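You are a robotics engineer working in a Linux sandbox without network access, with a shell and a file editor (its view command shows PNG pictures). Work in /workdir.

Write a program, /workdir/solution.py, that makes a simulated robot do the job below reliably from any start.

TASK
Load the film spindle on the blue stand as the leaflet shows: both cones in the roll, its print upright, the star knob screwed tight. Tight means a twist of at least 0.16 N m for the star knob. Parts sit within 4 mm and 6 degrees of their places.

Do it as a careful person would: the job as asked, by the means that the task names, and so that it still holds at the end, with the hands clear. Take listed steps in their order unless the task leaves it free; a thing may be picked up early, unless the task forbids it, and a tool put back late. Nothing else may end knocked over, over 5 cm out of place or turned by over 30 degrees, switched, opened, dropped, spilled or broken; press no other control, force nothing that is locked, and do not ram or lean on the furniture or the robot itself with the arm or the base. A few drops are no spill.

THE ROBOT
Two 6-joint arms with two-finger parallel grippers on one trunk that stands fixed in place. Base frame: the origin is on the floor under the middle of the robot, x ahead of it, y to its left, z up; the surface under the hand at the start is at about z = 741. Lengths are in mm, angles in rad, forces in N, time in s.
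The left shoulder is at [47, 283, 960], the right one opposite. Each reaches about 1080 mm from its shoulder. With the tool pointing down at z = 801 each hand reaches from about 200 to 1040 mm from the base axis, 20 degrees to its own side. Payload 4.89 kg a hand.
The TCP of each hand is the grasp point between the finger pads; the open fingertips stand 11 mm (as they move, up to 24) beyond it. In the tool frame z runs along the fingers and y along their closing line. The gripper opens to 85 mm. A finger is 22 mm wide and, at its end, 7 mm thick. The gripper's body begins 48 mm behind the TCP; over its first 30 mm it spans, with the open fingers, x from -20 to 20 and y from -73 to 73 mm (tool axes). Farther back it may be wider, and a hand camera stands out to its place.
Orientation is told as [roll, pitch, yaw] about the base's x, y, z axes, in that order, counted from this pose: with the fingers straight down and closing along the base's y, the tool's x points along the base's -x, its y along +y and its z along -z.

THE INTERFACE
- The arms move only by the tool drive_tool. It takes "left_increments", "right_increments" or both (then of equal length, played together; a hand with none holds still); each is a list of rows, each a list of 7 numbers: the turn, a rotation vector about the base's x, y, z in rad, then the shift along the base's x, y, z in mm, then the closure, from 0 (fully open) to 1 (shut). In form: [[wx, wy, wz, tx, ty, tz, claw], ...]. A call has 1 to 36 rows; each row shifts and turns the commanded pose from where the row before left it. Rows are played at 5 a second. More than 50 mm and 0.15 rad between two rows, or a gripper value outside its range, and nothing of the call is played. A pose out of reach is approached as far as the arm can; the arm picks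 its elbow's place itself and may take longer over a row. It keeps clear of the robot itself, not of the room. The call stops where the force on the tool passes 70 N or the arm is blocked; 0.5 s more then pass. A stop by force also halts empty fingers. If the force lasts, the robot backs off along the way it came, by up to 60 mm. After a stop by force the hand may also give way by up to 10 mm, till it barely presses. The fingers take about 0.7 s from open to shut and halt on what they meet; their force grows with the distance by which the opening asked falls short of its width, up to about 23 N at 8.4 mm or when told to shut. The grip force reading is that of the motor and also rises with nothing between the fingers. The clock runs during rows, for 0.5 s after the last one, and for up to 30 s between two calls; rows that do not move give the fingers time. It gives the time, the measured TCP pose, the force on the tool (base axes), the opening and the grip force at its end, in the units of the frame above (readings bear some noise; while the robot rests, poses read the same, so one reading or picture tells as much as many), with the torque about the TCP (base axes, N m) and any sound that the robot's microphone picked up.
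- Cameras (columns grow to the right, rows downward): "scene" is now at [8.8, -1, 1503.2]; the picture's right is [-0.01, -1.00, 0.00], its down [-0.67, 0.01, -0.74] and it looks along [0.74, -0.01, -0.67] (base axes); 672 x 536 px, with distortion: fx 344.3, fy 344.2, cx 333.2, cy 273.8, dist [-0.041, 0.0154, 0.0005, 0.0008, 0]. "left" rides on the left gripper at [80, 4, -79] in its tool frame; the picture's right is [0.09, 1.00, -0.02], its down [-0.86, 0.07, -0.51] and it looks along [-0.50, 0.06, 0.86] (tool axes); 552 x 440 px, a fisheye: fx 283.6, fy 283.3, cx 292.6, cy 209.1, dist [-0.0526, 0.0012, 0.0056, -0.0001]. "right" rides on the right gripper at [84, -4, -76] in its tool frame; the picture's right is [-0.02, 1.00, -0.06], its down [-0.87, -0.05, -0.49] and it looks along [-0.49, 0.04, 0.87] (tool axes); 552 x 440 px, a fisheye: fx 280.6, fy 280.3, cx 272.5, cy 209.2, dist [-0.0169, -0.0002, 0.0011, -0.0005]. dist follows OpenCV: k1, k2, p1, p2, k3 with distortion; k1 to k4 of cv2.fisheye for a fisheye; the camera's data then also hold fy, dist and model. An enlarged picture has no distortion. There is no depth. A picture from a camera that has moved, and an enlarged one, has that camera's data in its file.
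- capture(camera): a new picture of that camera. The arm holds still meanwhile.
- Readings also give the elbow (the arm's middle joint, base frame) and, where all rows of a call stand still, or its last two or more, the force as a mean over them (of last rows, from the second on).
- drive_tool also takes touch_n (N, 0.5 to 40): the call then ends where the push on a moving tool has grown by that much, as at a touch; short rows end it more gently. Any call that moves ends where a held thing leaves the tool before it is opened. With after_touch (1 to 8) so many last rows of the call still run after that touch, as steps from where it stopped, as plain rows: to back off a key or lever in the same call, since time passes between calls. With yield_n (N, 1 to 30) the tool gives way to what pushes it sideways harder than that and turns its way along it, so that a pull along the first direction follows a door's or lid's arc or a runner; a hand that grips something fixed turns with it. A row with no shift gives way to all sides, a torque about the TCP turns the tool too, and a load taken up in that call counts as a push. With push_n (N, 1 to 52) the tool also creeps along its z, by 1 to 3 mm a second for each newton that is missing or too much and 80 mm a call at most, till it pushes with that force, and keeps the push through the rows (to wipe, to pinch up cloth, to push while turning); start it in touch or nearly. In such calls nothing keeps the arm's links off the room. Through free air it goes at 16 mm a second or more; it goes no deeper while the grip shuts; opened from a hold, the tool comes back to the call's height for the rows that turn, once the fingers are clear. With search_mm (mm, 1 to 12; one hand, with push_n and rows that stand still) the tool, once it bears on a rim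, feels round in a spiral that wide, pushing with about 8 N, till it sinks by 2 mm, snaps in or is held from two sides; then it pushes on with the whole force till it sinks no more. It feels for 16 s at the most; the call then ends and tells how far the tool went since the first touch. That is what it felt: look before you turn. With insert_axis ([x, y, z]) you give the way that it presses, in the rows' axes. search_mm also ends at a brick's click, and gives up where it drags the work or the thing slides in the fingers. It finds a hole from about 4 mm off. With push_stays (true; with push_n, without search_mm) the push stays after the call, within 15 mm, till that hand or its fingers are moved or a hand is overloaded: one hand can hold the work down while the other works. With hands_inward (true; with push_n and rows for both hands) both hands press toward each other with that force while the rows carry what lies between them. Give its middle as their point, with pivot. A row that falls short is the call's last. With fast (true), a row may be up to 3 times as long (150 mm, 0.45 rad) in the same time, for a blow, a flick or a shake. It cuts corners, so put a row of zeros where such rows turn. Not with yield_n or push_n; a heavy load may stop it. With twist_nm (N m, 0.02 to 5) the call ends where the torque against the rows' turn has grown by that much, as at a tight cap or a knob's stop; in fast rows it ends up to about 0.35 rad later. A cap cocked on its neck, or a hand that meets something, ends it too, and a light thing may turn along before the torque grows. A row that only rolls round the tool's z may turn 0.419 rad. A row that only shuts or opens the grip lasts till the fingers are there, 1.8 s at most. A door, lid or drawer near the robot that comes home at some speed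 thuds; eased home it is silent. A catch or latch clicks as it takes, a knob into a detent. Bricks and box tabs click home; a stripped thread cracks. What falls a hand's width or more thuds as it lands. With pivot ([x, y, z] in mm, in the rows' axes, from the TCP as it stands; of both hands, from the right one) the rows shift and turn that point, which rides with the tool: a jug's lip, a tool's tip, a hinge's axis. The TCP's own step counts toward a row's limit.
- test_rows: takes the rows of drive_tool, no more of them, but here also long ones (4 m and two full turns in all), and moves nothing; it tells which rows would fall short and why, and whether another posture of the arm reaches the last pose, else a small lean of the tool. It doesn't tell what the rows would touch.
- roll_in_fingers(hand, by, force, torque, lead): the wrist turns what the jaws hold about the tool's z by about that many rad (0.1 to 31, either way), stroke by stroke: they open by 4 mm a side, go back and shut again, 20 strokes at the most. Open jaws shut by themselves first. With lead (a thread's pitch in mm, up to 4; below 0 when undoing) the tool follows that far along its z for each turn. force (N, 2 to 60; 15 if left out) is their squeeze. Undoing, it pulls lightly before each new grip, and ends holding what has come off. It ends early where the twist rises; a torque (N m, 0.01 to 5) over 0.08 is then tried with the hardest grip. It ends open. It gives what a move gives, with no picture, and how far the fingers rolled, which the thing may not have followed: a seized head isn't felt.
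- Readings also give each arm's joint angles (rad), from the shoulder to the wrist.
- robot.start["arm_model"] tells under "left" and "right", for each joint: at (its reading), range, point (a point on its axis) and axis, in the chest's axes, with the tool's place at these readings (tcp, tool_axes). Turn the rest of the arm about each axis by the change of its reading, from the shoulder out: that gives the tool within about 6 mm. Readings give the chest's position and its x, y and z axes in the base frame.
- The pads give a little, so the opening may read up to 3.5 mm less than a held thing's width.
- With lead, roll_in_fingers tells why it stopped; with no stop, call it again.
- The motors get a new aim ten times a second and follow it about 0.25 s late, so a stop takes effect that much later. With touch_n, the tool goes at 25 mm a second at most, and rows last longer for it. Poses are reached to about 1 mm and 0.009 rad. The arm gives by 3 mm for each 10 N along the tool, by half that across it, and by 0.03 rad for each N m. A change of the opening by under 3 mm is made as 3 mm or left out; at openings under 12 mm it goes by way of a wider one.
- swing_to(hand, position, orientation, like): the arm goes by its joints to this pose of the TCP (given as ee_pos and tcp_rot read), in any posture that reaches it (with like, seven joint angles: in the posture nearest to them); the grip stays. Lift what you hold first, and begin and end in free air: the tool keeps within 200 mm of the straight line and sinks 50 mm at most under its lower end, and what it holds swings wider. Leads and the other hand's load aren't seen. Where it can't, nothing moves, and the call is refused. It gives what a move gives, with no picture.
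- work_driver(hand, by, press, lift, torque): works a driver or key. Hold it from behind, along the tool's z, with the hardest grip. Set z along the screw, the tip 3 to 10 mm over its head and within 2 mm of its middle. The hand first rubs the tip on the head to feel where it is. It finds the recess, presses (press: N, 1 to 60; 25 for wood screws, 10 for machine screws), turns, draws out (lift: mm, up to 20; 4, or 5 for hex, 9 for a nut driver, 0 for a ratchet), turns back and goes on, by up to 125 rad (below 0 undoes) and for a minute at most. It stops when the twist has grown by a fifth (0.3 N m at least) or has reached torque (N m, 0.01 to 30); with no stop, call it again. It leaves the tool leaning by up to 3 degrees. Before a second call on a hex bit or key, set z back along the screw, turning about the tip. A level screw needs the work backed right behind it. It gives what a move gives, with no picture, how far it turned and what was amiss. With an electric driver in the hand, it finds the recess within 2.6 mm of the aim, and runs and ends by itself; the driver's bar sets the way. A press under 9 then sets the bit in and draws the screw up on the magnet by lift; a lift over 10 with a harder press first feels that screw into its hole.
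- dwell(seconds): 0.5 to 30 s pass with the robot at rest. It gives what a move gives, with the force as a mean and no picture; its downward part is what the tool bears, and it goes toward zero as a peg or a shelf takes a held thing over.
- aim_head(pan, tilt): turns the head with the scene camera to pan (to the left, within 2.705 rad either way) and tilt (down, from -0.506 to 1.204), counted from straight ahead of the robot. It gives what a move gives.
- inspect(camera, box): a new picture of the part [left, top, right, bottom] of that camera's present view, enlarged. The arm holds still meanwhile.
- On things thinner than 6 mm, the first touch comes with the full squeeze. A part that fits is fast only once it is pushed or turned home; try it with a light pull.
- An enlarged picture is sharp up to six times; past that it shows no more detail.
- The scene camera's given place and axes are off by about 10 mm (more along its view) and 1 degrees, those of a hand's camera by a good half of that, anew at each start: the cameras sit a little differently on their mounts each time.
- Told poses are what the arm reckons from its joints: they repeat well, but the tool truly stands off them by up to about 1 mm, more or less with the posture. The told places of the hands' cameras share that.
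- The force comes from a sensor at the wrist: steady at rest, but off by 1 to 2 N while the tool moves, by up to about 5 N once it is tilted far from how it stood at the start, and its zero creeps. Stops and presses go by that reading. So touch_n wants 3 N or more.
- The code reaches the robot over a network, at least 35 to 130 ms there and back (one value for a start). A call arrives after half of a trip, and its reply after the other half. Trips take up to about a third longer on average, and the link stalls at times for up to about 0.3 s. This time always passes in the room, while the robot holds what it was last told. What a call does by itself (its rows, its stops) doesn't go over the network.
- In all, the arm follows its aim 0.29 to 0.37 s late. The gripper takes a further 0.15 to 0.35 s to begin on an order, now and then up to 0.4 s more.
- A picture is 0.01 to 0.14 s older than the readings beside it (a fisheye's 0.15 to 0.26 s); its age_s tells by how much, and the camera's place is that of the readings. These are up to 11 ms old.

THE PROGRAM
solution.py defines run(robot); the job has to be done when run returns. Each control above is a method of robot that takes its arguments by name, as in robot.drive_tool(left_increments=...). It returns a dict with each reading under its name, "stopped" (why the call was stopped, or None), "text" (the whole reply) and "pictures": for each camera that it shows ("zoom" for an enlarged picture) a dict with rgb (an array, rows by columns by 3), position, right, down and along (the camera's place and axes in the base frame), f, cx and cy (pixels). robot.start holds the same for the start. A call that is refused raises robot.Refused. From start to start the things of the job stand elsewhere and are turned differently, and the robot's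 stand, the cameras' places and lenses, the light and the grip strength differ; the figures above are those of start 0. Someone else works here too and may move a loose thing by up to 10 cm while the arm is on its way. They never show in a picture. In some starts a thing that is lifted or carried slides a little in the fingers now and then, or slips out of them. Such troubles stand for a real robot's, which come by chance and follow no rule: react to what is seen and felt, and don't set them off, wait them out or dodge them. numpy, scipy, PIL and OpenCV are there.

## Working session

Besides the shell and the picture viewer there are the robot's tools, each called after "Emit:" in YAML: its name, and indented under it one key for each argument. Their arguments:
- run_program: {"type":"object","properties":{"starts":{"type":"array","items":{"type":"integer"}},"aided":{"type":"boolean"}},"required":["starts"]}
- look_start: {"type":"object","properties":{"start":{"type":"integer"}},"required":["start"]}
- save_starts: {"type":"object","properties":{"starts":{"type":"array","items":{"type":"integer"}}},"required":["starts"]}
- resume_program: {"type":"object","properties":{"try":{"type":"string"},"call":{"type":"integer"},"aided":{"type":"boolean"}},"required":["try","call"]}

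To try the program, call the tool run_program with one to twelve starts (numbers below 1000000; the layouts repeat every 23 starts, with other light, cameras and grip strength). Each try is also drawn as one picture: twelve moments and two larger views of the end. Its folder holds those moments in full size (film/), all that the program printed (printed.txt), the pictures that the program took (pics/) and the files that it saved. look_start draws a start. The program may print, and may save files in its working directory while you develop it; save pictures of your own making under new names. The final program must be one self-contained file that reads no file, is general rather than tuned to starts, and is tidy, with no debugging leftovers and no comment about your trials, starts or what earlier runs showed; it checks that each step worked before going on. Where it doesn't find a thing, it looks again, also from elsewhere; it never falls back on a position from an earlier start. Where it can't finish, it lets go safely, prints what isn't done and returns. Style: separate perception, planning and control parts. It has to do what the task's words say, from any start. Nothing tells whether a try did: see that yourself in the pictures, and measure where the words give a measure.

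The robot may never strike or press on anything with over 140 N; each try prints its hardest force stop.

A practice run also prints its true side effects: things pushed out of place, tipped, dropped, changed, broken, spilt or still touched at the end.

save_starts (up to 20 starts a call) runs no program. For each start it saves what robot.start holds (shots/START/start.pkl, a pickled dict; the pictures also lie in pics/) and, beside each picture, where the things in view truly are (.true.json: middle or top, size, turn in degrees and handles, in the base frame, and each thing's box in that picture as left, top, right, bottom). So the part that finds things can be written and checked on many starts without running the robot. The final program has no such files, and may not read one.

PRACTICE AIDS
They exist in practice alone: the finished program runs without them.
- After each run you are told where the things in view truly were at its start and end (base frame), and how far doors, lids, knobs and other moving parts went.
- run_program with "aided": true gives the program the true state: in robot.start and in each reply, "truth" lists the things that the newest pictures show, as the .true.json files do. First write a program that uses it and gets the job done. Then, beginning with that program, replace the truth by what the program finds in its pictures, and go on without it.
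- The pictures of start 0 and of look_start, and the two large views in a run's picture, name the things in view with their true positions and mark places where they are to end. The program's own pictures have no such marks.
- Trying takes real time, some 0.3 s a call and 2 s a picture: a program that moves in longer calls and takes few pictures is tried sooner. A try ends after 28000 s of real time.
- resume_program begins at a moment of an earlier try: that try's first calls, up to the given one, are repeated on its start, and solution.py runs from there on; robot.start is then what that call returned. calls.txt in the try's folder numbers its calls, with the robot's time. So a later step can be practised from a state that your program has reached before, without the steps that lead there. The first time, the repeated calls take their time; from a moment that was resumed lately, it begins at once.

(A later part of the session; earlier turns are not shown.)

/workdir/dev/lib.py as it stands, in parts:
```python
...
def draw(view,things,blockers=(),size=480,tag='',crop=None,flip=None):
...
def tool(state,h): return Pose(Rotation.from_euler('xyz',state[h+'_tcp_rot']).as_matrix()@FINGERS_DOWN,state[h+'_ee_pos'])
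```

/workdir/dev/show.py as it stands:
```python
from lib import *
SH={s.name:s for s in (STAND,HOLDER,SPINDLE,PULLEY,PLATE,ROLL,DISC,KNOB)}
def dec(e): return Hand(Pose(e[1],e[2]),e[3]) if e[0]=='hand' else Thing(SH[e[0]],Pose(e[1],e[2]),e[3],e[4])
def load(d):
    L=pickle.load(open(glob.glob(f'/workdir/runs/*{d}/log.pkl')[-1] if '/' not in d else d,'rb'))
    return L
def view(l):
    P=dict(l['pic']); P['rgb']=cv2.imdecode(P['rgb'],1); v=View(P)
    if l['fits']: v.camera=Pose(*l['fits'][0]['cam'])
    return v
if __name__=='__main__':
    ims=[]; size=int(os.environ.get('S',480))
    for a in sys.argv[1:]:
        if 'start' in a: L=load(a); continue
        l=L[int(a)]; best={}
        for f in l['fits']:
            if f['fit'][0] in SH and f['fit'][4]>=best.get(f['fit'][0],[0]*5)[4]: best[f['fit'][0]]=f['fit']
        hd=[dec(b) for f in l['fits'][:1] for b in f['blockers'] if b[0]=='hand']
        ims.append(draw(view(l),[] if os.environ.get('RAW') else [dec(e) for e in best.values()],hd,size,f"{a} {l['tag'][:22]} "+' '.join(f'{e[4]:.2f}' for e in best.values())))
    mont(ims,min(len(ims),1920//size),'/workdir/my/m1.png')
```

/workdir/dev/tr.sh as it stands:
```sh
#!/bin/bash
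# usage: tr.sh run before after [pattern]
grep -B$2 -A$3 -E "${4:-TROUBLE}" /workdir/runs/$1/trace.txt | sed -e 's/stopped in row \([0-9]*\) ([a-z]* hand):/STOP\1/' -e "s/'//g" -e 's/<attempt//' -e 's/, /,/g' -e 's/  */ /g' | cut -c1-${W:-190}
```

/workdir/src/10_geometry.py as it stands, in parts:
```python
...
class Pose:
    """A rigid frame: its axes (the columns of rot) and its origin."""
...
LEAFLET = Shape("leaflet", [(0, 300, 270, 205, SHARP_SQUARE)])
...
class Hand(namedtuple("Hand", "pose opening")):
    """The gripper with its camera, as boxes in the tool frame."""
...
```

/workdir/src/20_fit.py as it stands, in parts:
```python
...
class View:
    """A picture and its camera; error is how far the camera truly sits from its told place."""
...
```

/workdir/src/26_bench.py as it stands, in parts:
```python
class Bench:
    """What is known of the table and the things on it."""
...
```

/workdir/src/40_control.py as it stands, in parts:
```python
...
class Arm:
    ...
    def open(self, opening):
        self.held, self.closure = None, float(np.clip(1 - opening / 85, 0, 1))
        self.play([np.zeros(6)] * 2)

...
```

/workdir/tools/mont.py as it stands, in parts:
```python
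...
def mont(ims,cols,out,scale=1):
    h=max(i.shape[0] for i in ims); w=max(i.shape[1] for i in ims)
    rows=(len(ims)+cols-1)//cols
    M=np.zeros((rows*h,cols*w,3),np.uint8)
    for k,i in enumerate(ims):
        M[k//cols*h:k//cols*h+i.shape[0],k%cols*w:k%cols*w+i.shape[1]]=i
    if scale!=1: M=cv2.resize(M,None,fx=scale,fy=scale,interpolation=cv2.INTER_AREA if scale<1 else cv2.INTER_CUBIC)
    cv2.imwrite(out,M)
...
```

Emit:
run_program:
  starts: [0,1,2,3,4,5,8,14,16,18,19]

```text
start 0: the program ran to its end; ended at 615 s after 257 calls; force stops 0; side effects: none; picture: runs/023_start0/film.png
truly, at the start (base frame, mm): 
truly, at the end (base frame, mm): spindle middle [798.0, -112.0, 859.0], turned 50.0 degrees; brass pulley middle [798.0, -112.0, 781.0], turned 43.0 degrees; side plate middle [798.0, -112.0, 806.0], turned 7.0 degrees; printed film roll middle [799.0, -112.0, 865.0], turned 6.0 degrees; side plate middle [798.0, -112.0, 923.0], turned -62.0 degrees; red brake disc middle [798.0, -112.0, 947.0], turned -58.0 degrees; star knob middle [798.0, -112.0, 962.0], turned -37.0 degrees
Trouble: the brass pulley is no longer where it was.
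Done: the spindle is loaded and the star knob is tight.

start 1: the program ran to its end; ended at 443 s after 224 calls; force stops 0; side effects: none; picture: runs/023_start1/film.png
truly, at the start (base frame, mm): 
truly, at the end (base frame, mm): 
Trouble: the side plate slipped out of the fingers.
Trouble: the film roll slipped out of the fingers.
Trouble: the film roll is nowhere to be seen.
Trouble: the film roll is nowhere to be seen.
Trouble: the film roll is nowhere to be seen.
Stopped: the film roll could not be fitted. Not done: film roll, upper plate, red disc, star knob.

start 2: the program ran to its end; ended at 630 s after 268 calls; force stops 0; side effects: none; picture: runs/023_start2/film.png
truly, at the start (base frame, mm): 
truly, at the end (base frame, mm): spindle middle [738.0, 71.0, 862.0], turned 59.0 degrees; brass pulley middle [739.0, 70.0, 783.0], turned -61.0 degrees; side plate middle [739.0, 70.0, 809.0], turned -172.0 degrees; printed film roll middle [739.0, 70.0, 868.0], turned -14.0 degrees; side plate middle [739.0, 71.0, 927.0], turned -51.0 degrees; red brake disc middle [739.0, 71.0, 951.0], turned -76.0 degrees; star knob middle [738.0, 71.0, 966.0], turned 114.0 degrees
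Trouble: the lower plate is no longer where it was.
Done: the spindle is loaded and the star knob is tight.

start 3: the program ran to its end; ended at 637 s after 271 calls; force stops 0; side effects: none; picture: runs/023_start3/film.png
truly, at the start (base frame, mm): 
truly, at the end (base frame, mm): spindle middle [766.0, -49.0, 854.0], turned 39.0 degrees; brass pulley middle [766.0, -49.0, 775.0], turned -159.0 degrees; side plate middle [766.0, -49.0, 801.0], turned 131.0 degrees; printed film roll middle [766.0, -48.0, 860.0], turned 179.0 degrees; side plate middle [766.0, -49.0, 919.0], turned -104.0 degrees; red brake disc middle [766.0, -49.0, 943.0], turned 109.0 degrees; star knob middle [766.0, -49.0, 958.0], turned -59.0 degrees
Trouble: the brass pulley slipped out of the fingers.
Done: the spindle is loaded and the star knob is tight.

start 4: the program ran to its end; ended at 712 s after 319 calls; force stops 0; side effects: none; picture: runs/023_start4/film.png
truly, at the start (base frame, mm): 
truly, at the end (base frame, mm): spindle middle [851.0, -6.0, 855.0], turned 48.0 degrees; brass pulley middle [850.0, -6.0, 777.0], turned -87.0 degrees; side plate middle [851.0, -5.0, 803.0], turned -167.0 degrees; printed film roll middle [852.0, -6.0, 861.0], turned 113.0 degrees; side plate middle [851.0, -6.0, 920.0], turned -74.0 degrees; red brake disc middle [851.0, -6.0, 943.0], turned -81.0 degrees; star knob middle [851.0, -6.0, 959.0], turned -32.0 degrees
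Done: the spindle is loaded and the star knob is tight.

start 5: the program ran to its end; ended at 180 s after 85 calls; force stops 0; side effects: none; picture: runs/023_start5/film.png
truly, at the start (base frame, mm): 
truly, at the end (base frame, mm): 
Trouble: no arm can bring the brass pulley to the stand.
Trouble: no arm can bring the brass pulley to the stand.
Trouble: no arm can bring the brass pulley to the stand.
Trouble: no arm can bring the brass pulley to the stand.
Stopped: the brass pulley could not be fitted. Not done: brass pulley, lower plate, film roll, upper plate, red disc, star knob.

start 8: the program ran to its end; ended at 697 s after 317 calls; force stops 0; side effects: none; picture: runs/023_start8/film.png
truly, at the start (base frame, mm): 
truly, at the end (base frame, mm): spindle middle [756.0, 124.0, 846.0], turned 54.0 degrees; brass pulley middle [756.0, 125.0, 771.0], turned -60.0 degrees; side plate middle [756.0, 124.0, 795.0], turned -141.0 degrees; printed film roll middle [757.0, 125.0, 852.0], turned -68.0 degrees; side plate middle [756.0, 124.0, 909.0], turned -46.0 degrees; red brake disc middle [756.0, 124.0, 932.0], turned -175.0 degrees; star knob middle [756.0, 124.0, 947.0], turned 27.0 degrees
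Trouble: the upper plate is no longer where it was.
Trouble: the side plate slipped out of the fingers.
Done: the spindle is loaded and the star knob is tight.

start 14: the program ran to its end; ended at 633 s after 284 calls; force stops 0; side effects: none; picture: runs/023_start14/film.png
truly, at the start (base frame, mm): 
truly, at the end (base frame, mm): spindle middle [771.0, -145.0, 860.0], turned 95.0 degrees; brass pulley middle [771.0, -145.0, 786.0], turned -148.0 degrees; side plate middle [771.0, -145.0, 810.0], turned 46.0 degrees; printed film roll middle [771.0, -144.0, 866.0], turned -178.0 degrees; side plate middle [771.0, -144.0, 922.0], turned -62.0 degrees; red brake disc middle [771.0, -144.0, 944.0], turned 40.0 degrees; star knob middle [771.0, -145.0, 959.0], turned -12.0 degrees
Done: the spindle is loaded and the star knob is tight.

start 16: the program ran to its end; ended at 692 s after 361 calls; force stops 0; side effects: none; picture: runs/023_start16/film.png
truly, at the start (base frame, mm): 
truly, at the end (base frame, mm): spindle middle [865.0, -55.0, 858.0], turned -109.0 degrees; brass pulley middle [866.0, -55.0, 782.0], turned -43.0 degrees; side plate middle [866.0, -56.0, 806.0], turned 127.0 degrees; printed film roll middle [866.0, -56.0, 864.0], turned -163.0 degrees; side plate middle [866.0, -56.0, 922.0], turned -68.0 degrees; red brake disc middle [866.0, -56.0, 945.0], turned -74.0 degrees; star knob middle [865.0, -55.0, 960.0], turned 156.0 degrees
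Done: the spindle is loaded and the star knob is tight.

start 18: the program ran to its end; ended at 683 s after 302 calls; force stops 0; side effects: none; picture: runs/023_start18/film.png
truly, at the start (base frame, mm): 
truly, at the end (base frame, mm): spindle middle [783.0, 25.0, 848.0], turned -143.0 degrees; brass pulley middle [783.0, 25.0, 771.0], turned -63.0 degrees; side plate middle [783.0, 25.0, 796.0], turned 162.0 degrees; printed film roll middle [784.0, 25.0, 854.0], turned 136.0 degrees; side plate middle [783.0, 25.0, 911.0], turned -96.0 degrees; red brake disc middle [783.0, 25.0, 934.0], turned 107.0 degrees; star knob middle [783.0, 25.0, 949.0], turned -81.0 degrees
Done: the spindle is loaded and the star knob is tight.

start 19: the program ran to its end; ended at 640 s after 292 calls; force stops 0; side effects: none; picture: runs/023_start19/film.png
truly, at the start (base frame, mm): 
truly, at the end (base frame, mm): spindle middle [757.0, 80.0, 855.0], turned -128.0 degrees; brass pulley middle [757.0, 79.0, 780.0], turned -23.0 degrees; side plate middle [758.0, 79.0, 804.0], turned -27.0 degrees; printed film roll middle [758.0, 79.0, 861.0], turned -102.0 degrees; side plate middle [757.0, 79.0, 919.0], turned -68.0 degrees; red brake disc middle [757.0, 79.0, 941.0], turned 112.0 degrees; star knob middle [757.0, 80.0, 956.0], turned -62.0 degrees
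Done: the spindle is loaded and the star knob is tight.
```

View /workdir/runs/023_start1/film.png

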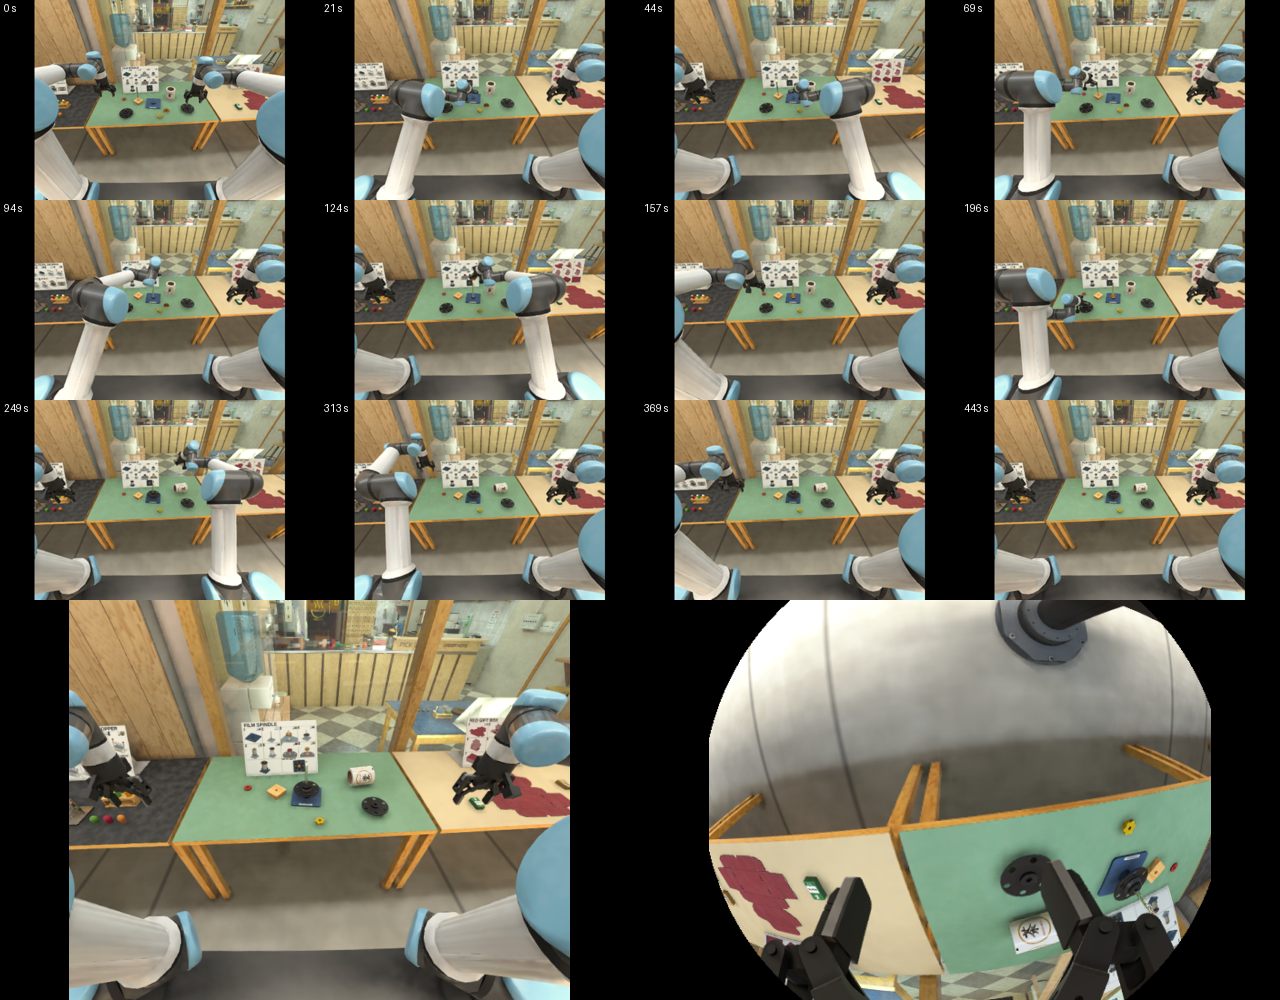

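```bash
cd /workdir; dev/tr.sh 023_start1 4 1 "slipped"; echo; dev/tr.sh 023_start3 3 0 "slipped"; echo; dev/tr.sh 023_start8 3 0 "slipped"; echo; dev/tr.sh 023_start5 3 0 "PLAN brass" | head -12
```

```text
[163] mv take l 3 p [729.6,249.6,814.6] r [-0.005,-0.738,-0.259] F [1.2,-0.8,-0.3] Tz 0.13 w 69.3 
[165] mv take l 8 {touch_n: 4} p [729.5,249.7,784.6] r [0.003,-0.728,-0.264] F [1.2,-0.8,-0.3] Tz 0.14 w 69.3 
[167] mv take l 3 p [729.4,249.7,784.5] r [0.002,-0.728,-0.262] F [1.0,-1.0,0.0] Tz 0.16 w 46.9 
[169] mv travel<start_on l 20 p [731.1,246.8,1024.9] r [0.003,-0.728,-0.264] F [1.7,-0.7,-0.5] Tz 0.09 w 28.7 STOP9 the thud
[169] TROUBLE the side plate slipped out of the fingers
[171] mv let_go<free_hands l 2 p [731.3,246.7,1025.0] r [0.003,-0.728,-0.264] F [1.5,-0.8,-0.7] Tz 0.1 w 45.1 
--
[243] mv take r 3 p [971.9,-236.4,887.4] r [0.004,-0.731,0.262] F [-2.0,1.8,2.1] Tz -0.25 w 42.3 
[245] mv take r 7 {touch_n: 4} p [972.0,-236.5,857.6] r [0.004,-0.733,0.253] F [-1.4,1.6,2.2] Tz -0.22 w 42.3 
[247] mv take r 3 p [971.7,-236.3,858.1] r [-0.004,-0.736,0.258] F [-1.5,2.9,4.3] Tz -0.23 w 22.0 
[249] mv travel<start_on r 18 p [971.8,-236.5,1074.5] r [0.002,-0.737,0.255] F [-0.9,2.1,1.9] Tz -0.28 w 0.0 STOP7 the 
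[249] TROUBLE the film roll slipped out of the fingers
[250] mv let_go<free_hands r 2 p [971.7,-236.4,1074.6] r [0.0,-0.738,0.255] F [-1.8,2.0,1.9] Tz -0.28 w 16.1 

[124] mv take l 7 {touch_n: 4} p [728.8,-230.6,759.0] r [0.007,-0.733,-0.791] F [0.4,-0.7,0.2] Tz 0.07 w 73.3 
[127] mv take l 3 p [728.9,-230.5,759.3] r [0.005,-0.733,-0.789] F [1.1,-1.7,0.0] Tz 0.1 w 53.5 
[129] mv travel<start_on l 18 p [728.9,-230.6,914.5] r [0.005,-0.735,-0.789] F [0.4,-1.1,-0.3] Tz 0.09 w 34.0 STOP5 the 
[129] TROUBLE the brass pulley slipped out of the fingers

[304] mv take r 7 {touch_n: 4} p [809.0,-125.3,786.8] r [0.002,-0.351,0.258] F [0.7,0.5,1.2] Tz 0.0 w 61.2 
[305] mv take r 3 p [809.0,-125.3,786.9] r [0.002,-0.351,0.258] F [0.6,0.1,1.2] Tz 0.0 w 39.8 
[307] mv travel<start_on r 19 p [808.8,-125.1,906.8] r [0.002,-0.351,0.258] F [1.5,-0.3,0.1] Tz 0.01 w 0.0 STOP5 the 
[307] TROUBLE the side plate slipped out of the fingers

[118] fit 23 take_in<search brass pulley sup 0.44 sc 0.998 at [960.3 -6.9 742.4] d [-7.6 -2.7 0. ] tilt [-0. 0.] 
[118] fit 23 take_in<search brass pulley sup 0.24 sc 1.023 at [892.7 -23.2 742.4] d [0.8 1. 0. ] tilt [0. 0.] 
[118] fit 23 take_in<search brass pulley sup 0.22 sc 1.023 at [859.3 -70.4 742.4] d [-0.6 -0.2 0. ] tilt [-0. -0.] 
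[118] PLAN brass pulley [960.3 -6.9 742.4] None
--
[127] fit 25 measure_fitted<is_fitted brass pulley sup 0.16 sc 1.017 at [749.8 188.8 773.9] d [-0.1 -0.4 -1.8] tilt [ 0.1 -0.4] 
[127] fit 25 measure_fitted<is_fitted brass pulley sup 0.10 sc 1.017 at [749.4 189.7 780.8] d [-0.5 0.5 -1.9] tilt [-0.9 1. ] 
[131] mv travel<park l 19 p [469.6,498.9,1090.3] r [-0.001,0.0,0.0] F [-0.3,-0.2,-0.7] Tz -0.02 w 84.8 
[131] PLAN brass pulley [960.3 -6.9 742.4] None
--
[143] fit 29 measure_fitted<is_fitted brass pulley sup 0.16 sc 1.017 at [749.7 188.8 773.5] d [-0.1 -0.4 -2.1] tilt [-0.3 -0.7] 
[143] fit 29 measure_fitted<is_fitted brass pulley sup 0.08 sc 1.017 at [749.3 189.7 780.8] d [-0.5 0.5 -1.9] tilt [-1.1 0.9] 
```

```bash
cd /workdir && grep -E "fit (1[89]|2[0-3]) " runs/023_start5/trace.txt | cut -c1-150 | head -20; python3 - <<'E'
import sys; sys.path.insert(0,'dev')
from show import *
L=load('023_start5'); print([(i,l['cam'],l['tag']) for i,l in enumerate(L)][18:28])
E
S=640 python3 dev/show.py 023_start5 21 22 23
```

```text
[83]   fit 18 measure_load<start_on spindle sup 0.82 sc 1.016 at [751.3 189.7 777.5] d [ 0.1 -0.2 -0.1] tilt [-0.3  0.4] yaw 13.9
[83]   fit 18 measure_load<start_on spindle sup 0.82 sc 1.016 at [751.3 189.7 777.6] d [ 0.1 -0.2  0.1] tilt [-0.5  0.5] yaw 13.9
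[83]   fit 18 measure_axis<start_on stand sup 0.64 sc 1.017 at [750.2 189.8 743.1] d [0.4 0.5 0. ] tilt [-0.1 -0. ] yaw 15.1
[98]   fit 19 measure_fitted<is_fitted spindle sup 0.81 sc 1.017 at [750.3 189.2 752.4] d [0.4 0.  0.1] tilt [-0.3 -0.1] yaw 15.1
[98]   fit 19 measure_fitted<is_fitted spindle sup 0.54 sc 1.017 at [749.8 189.3 757.7] d [-0.   0.1 -1.6] tilt [-0.1 -0.1] yaw 15.1
[109]   fit 22 take_in<search brass pulley sup 0.24 sc 0.996 at [694.5  38.4 742.4] d [-1.4  2.5  0. ] tilt [-0.  0.] 
[109]   fit 22 take_in<search brass pulley sup 0.20 sc 1.031 at [857.4  34.4 742.4] d [-2.5 -1.5  0. ] tilt [-0. -0.] 
[109]   fit 22 take_in<search brass pulley sup 0.23 sc 1.026 at [893.1 -11.8 742.4] d [-0.8 -1.7  0. ] tilt [-0. -0.] 
[118]   fit 23 take_in<search brass pulley sup 0.44 sc 0.998 at [960.3  -6.9 742.4] d [-7.6 -2.7  0. ] tilt [-0.  0.] 
[118]   fit 23 take_in<search brass pulley sup 0.24 sc 1.023 at [892.7 -23.2 742.4] d [0.8 1.  0. ] tilt [0. 0.] 
[118]   fit 23 take_in<search brass pulley sup 0.22 sc 1.023 at [859.3 -70.4 742.4] d [-0.6 -0.2  0. ] tilt [-0. -0.] 
[(18, 'left', 'measure_load<start_on'), (19, 'left', 'measure_fitted<is_fitted'), (20, 'scene', 'table_views<survey'), (21, 'scene', 'table_views<survey'), (22, 'right', 'search<locate'), (23, 'left', 'search<locate'), (24, 'left', 'measure_fitted<is_fitted'), (25, 'left', 'measure_fitted<is_fitted'), (26, 'scene', 'table_views<survey'), (27, 'scene', 'table_views<survey')]
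```

View /workdir/my/m1.png

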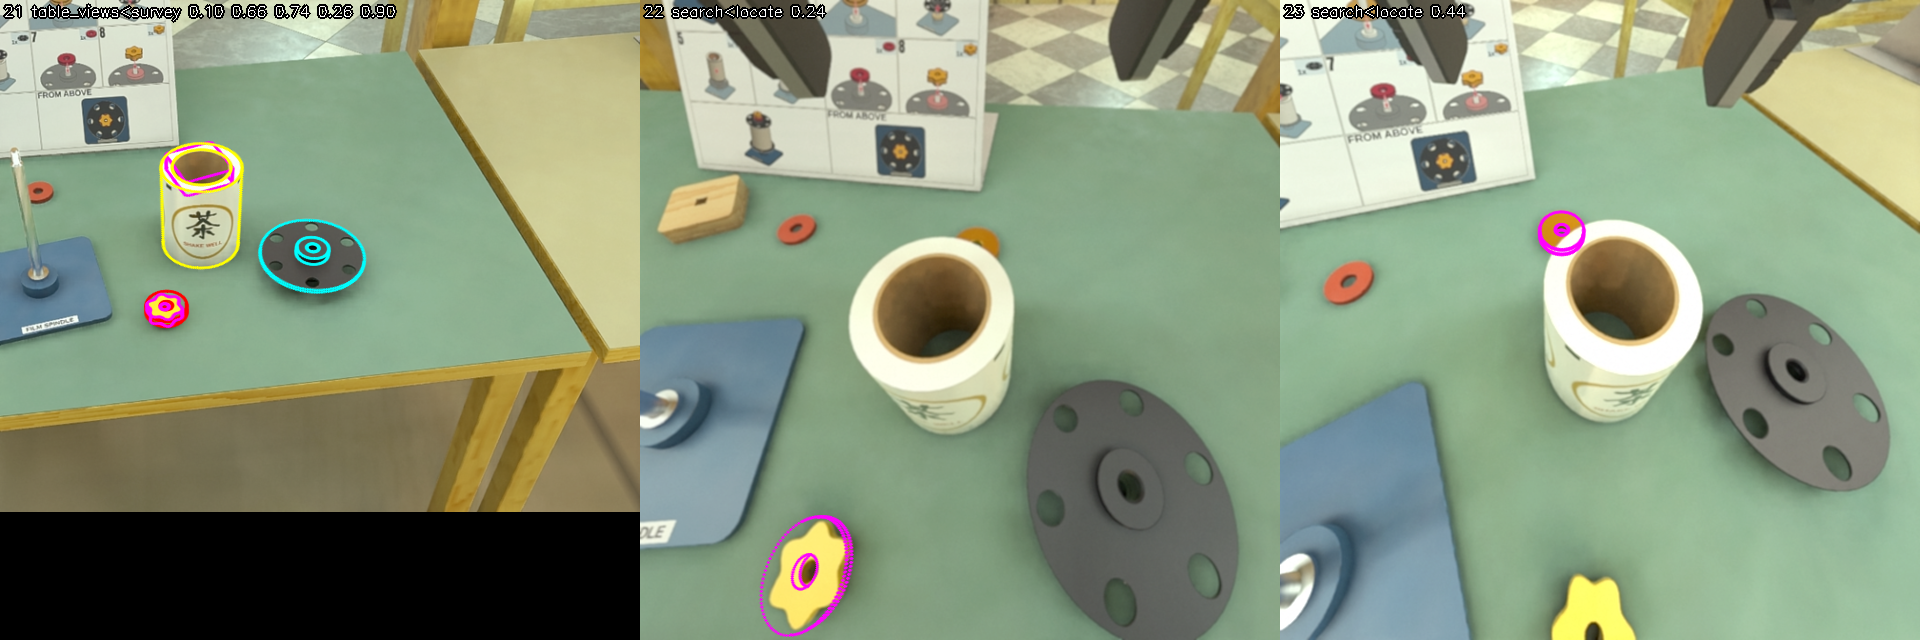

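```bash
cd /workdir/dev && cat > ds.py <<'E'
from show import *
SH['leaflet']=LEAFLET
def shp(t): return [s for s in SH.values() if s.name.split()[-1]==t['name'].split()[-1]][0]
def dataset(n):
    L=load(f'022_start{n}'); k=[i for i,l in enumerate(L) if 'meta' in l][0]; m=L[k]['meta']
    def vw(l):
        P=dict(l['pic']); P['rgb']=cv2.imdecode(P['rgb'],1); v=View(P,Pose(*m['errors'][l['cam']]))
        v.hand=None if l['cam']=='scene' else Hand(tool(l['state'],l['cam']),l['state'][l['cam']+'_grip_width']); return v
    b=Bench(); b.z,b.scale,b.table=m['z'],m['scale'],m['table']; b.stand=dec(m['stand']); b.leaflet=m['leaflet'] and dec(m['leaflet']); b.loose=[dec(e) for e in m['loose']]
    T={}
    for l in L[k+1:]:
        if 'target' in l: T.setdefault(tuple(l['target']['centre']),(l['target'],[]))[1].append(vw(l))
    return b,[vw(L[k-1]),vw(L[k])],list(T.values())
NS=(30,55,33,34,35,59,38,40)
if __name__=='__main__':
    ims=[]
    for n in NS:
        b,H,T=dataset(n)
        for t,V in T:
            print(n,t['name'][-7:],np.array(t['centre'])-(0,0,b.z),t['tilt'],len(V),end=' | ')
            if t['name']=='spindle':
                for v in V: ims.append(draw(v,[],size=320,tag=str(n)))
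        print()
    print(T[0][0]); mont(ims,6,'/workdir/my/m1.png')
E
python3 ds.py; python3 - <<'E'
import pickle; s=pickle.load(open('/workdir/shots/1/start.pkl','rb')); print(s['arm_model']['left']['range'])
E
```

```text
30 spindle [947.   -12.     9.07] 92 2 | 30  pulley [ 719.   -294.      5.07] 0 2 | 30 e plate [868.   -75.    29.07] 8 2 | 30 lm roll [ 913.   -389.     49.07] 90 2 | 30 e plate [ 901.   -160.     26.07] 152 2 | 30 ke disc [870.   203.     3.07] 0 2 | 30 ar knob [688.    30.    10.07] 180 2 | 
55 spindle [845.   168.    22.21] 100 2 | 55  pulley [ 784.   -207.      6.21] 0 2 | 55 e plate [708.   298.    18.21] 0 2 | 55 lm roll [ 683.   -270.     50.21] 90 2 | 55 ke disc [858.   104.     4.21] 180 2 | 
33 spindle [868.   268.     9.01] 92 2 | 33  pulley [729.   317.     5.01] 0 2 | 33 e plate [746.   194.    23.01] 14 2 | 33 lm roll [1018.    189.     48.01] 90 2 | 33 ke disc [856.   122.    13.01] 0 2 | 
34 spindle [868.   312.    23.36] 100 2 | 34  pulley [856.   138.    15.36] 0 2 | 34 e plate [803.   -21.    22.36] 11 2 | 34 lm roll [ 751.   -114.     50.36] 90 2 | 34 e plate [ 773.   -303.     19.36] 180 2 | 34 ke disc [714.    77.     9.36] 165 2 | 34 ar knob [696.   -41.    20.36] 90 2 | 
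35 spindle [ 887.  -205.    10.5] 92 2 | 35  pulley [768.  216.    6.5] 0 2 | 35 e plate [900.   13.   30.5] 7 2 | 35 lm roll [ 833.  -527.    49.5] 90 2 | 35 e plate [ 678.  -127.    19.5] 180 2 | 35 ke disc [818.  -54.   13.5] 0 2 | 35 ar knob [642.  244.   10.5] 0 2 | 
59 spindle [969.   125.    32.77] 94 2 | 59  pulley [763.   231.     7.77] 0 2 | 59 e plate [603.   482.    19.77] 0 2 | 59 lm roll [744.   317.    50.77] 90 2 | 59 ke disc [ 798.   -125.      5.77] 0 2 | 59 ar knob [ 573.   -313.     21.77] 90 2 | 
38 spindle [961.   188.    23.55] 100 2 | 38  pulley [680.    26.    15.55] 0 2 | 38 e plate [839.   406.    19.55] 0 2 | 38 lm roll [ 753.   -205.     61.55] 0 2 | 38 e plate [ 604.   -336.     19.55] 0 2 | 38 ar knob [ 678.   -217.     11.55] 0 2 | 
40 spindle [825.    23.    17.69] 93 2 | 40  pulley [708.   114.     5.69] 0 2 | 40 e plate [572.   288.    18.69] 0 2 | 40 lm roll [ 878.   -336.     62.69] 0 2 | 40 e plate [ 602.   -406.     18.69] 180 2 | 40 ke disc [577.    -8.     3.69] 0 2 | 40 ar knob [ 657.   -239.     19.69] 90 2 | 
{'name': 'spindle', 'centre': [825.0, 23.0, 751.0], 'size': [25.0, 25.0, 209.0], 'yaw': -99.0, 'tilt': 93, 'foot_top_z': [732.0, 771.0]}
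[[-2.96706, 2.96706], [-1.65806, 1.95477], [0.0, 0.0], [0.03491, 2.86234], [-1.15192, 4.76475], [-2.96706, 2.96706], [-3.05433, 3.05433]]
```

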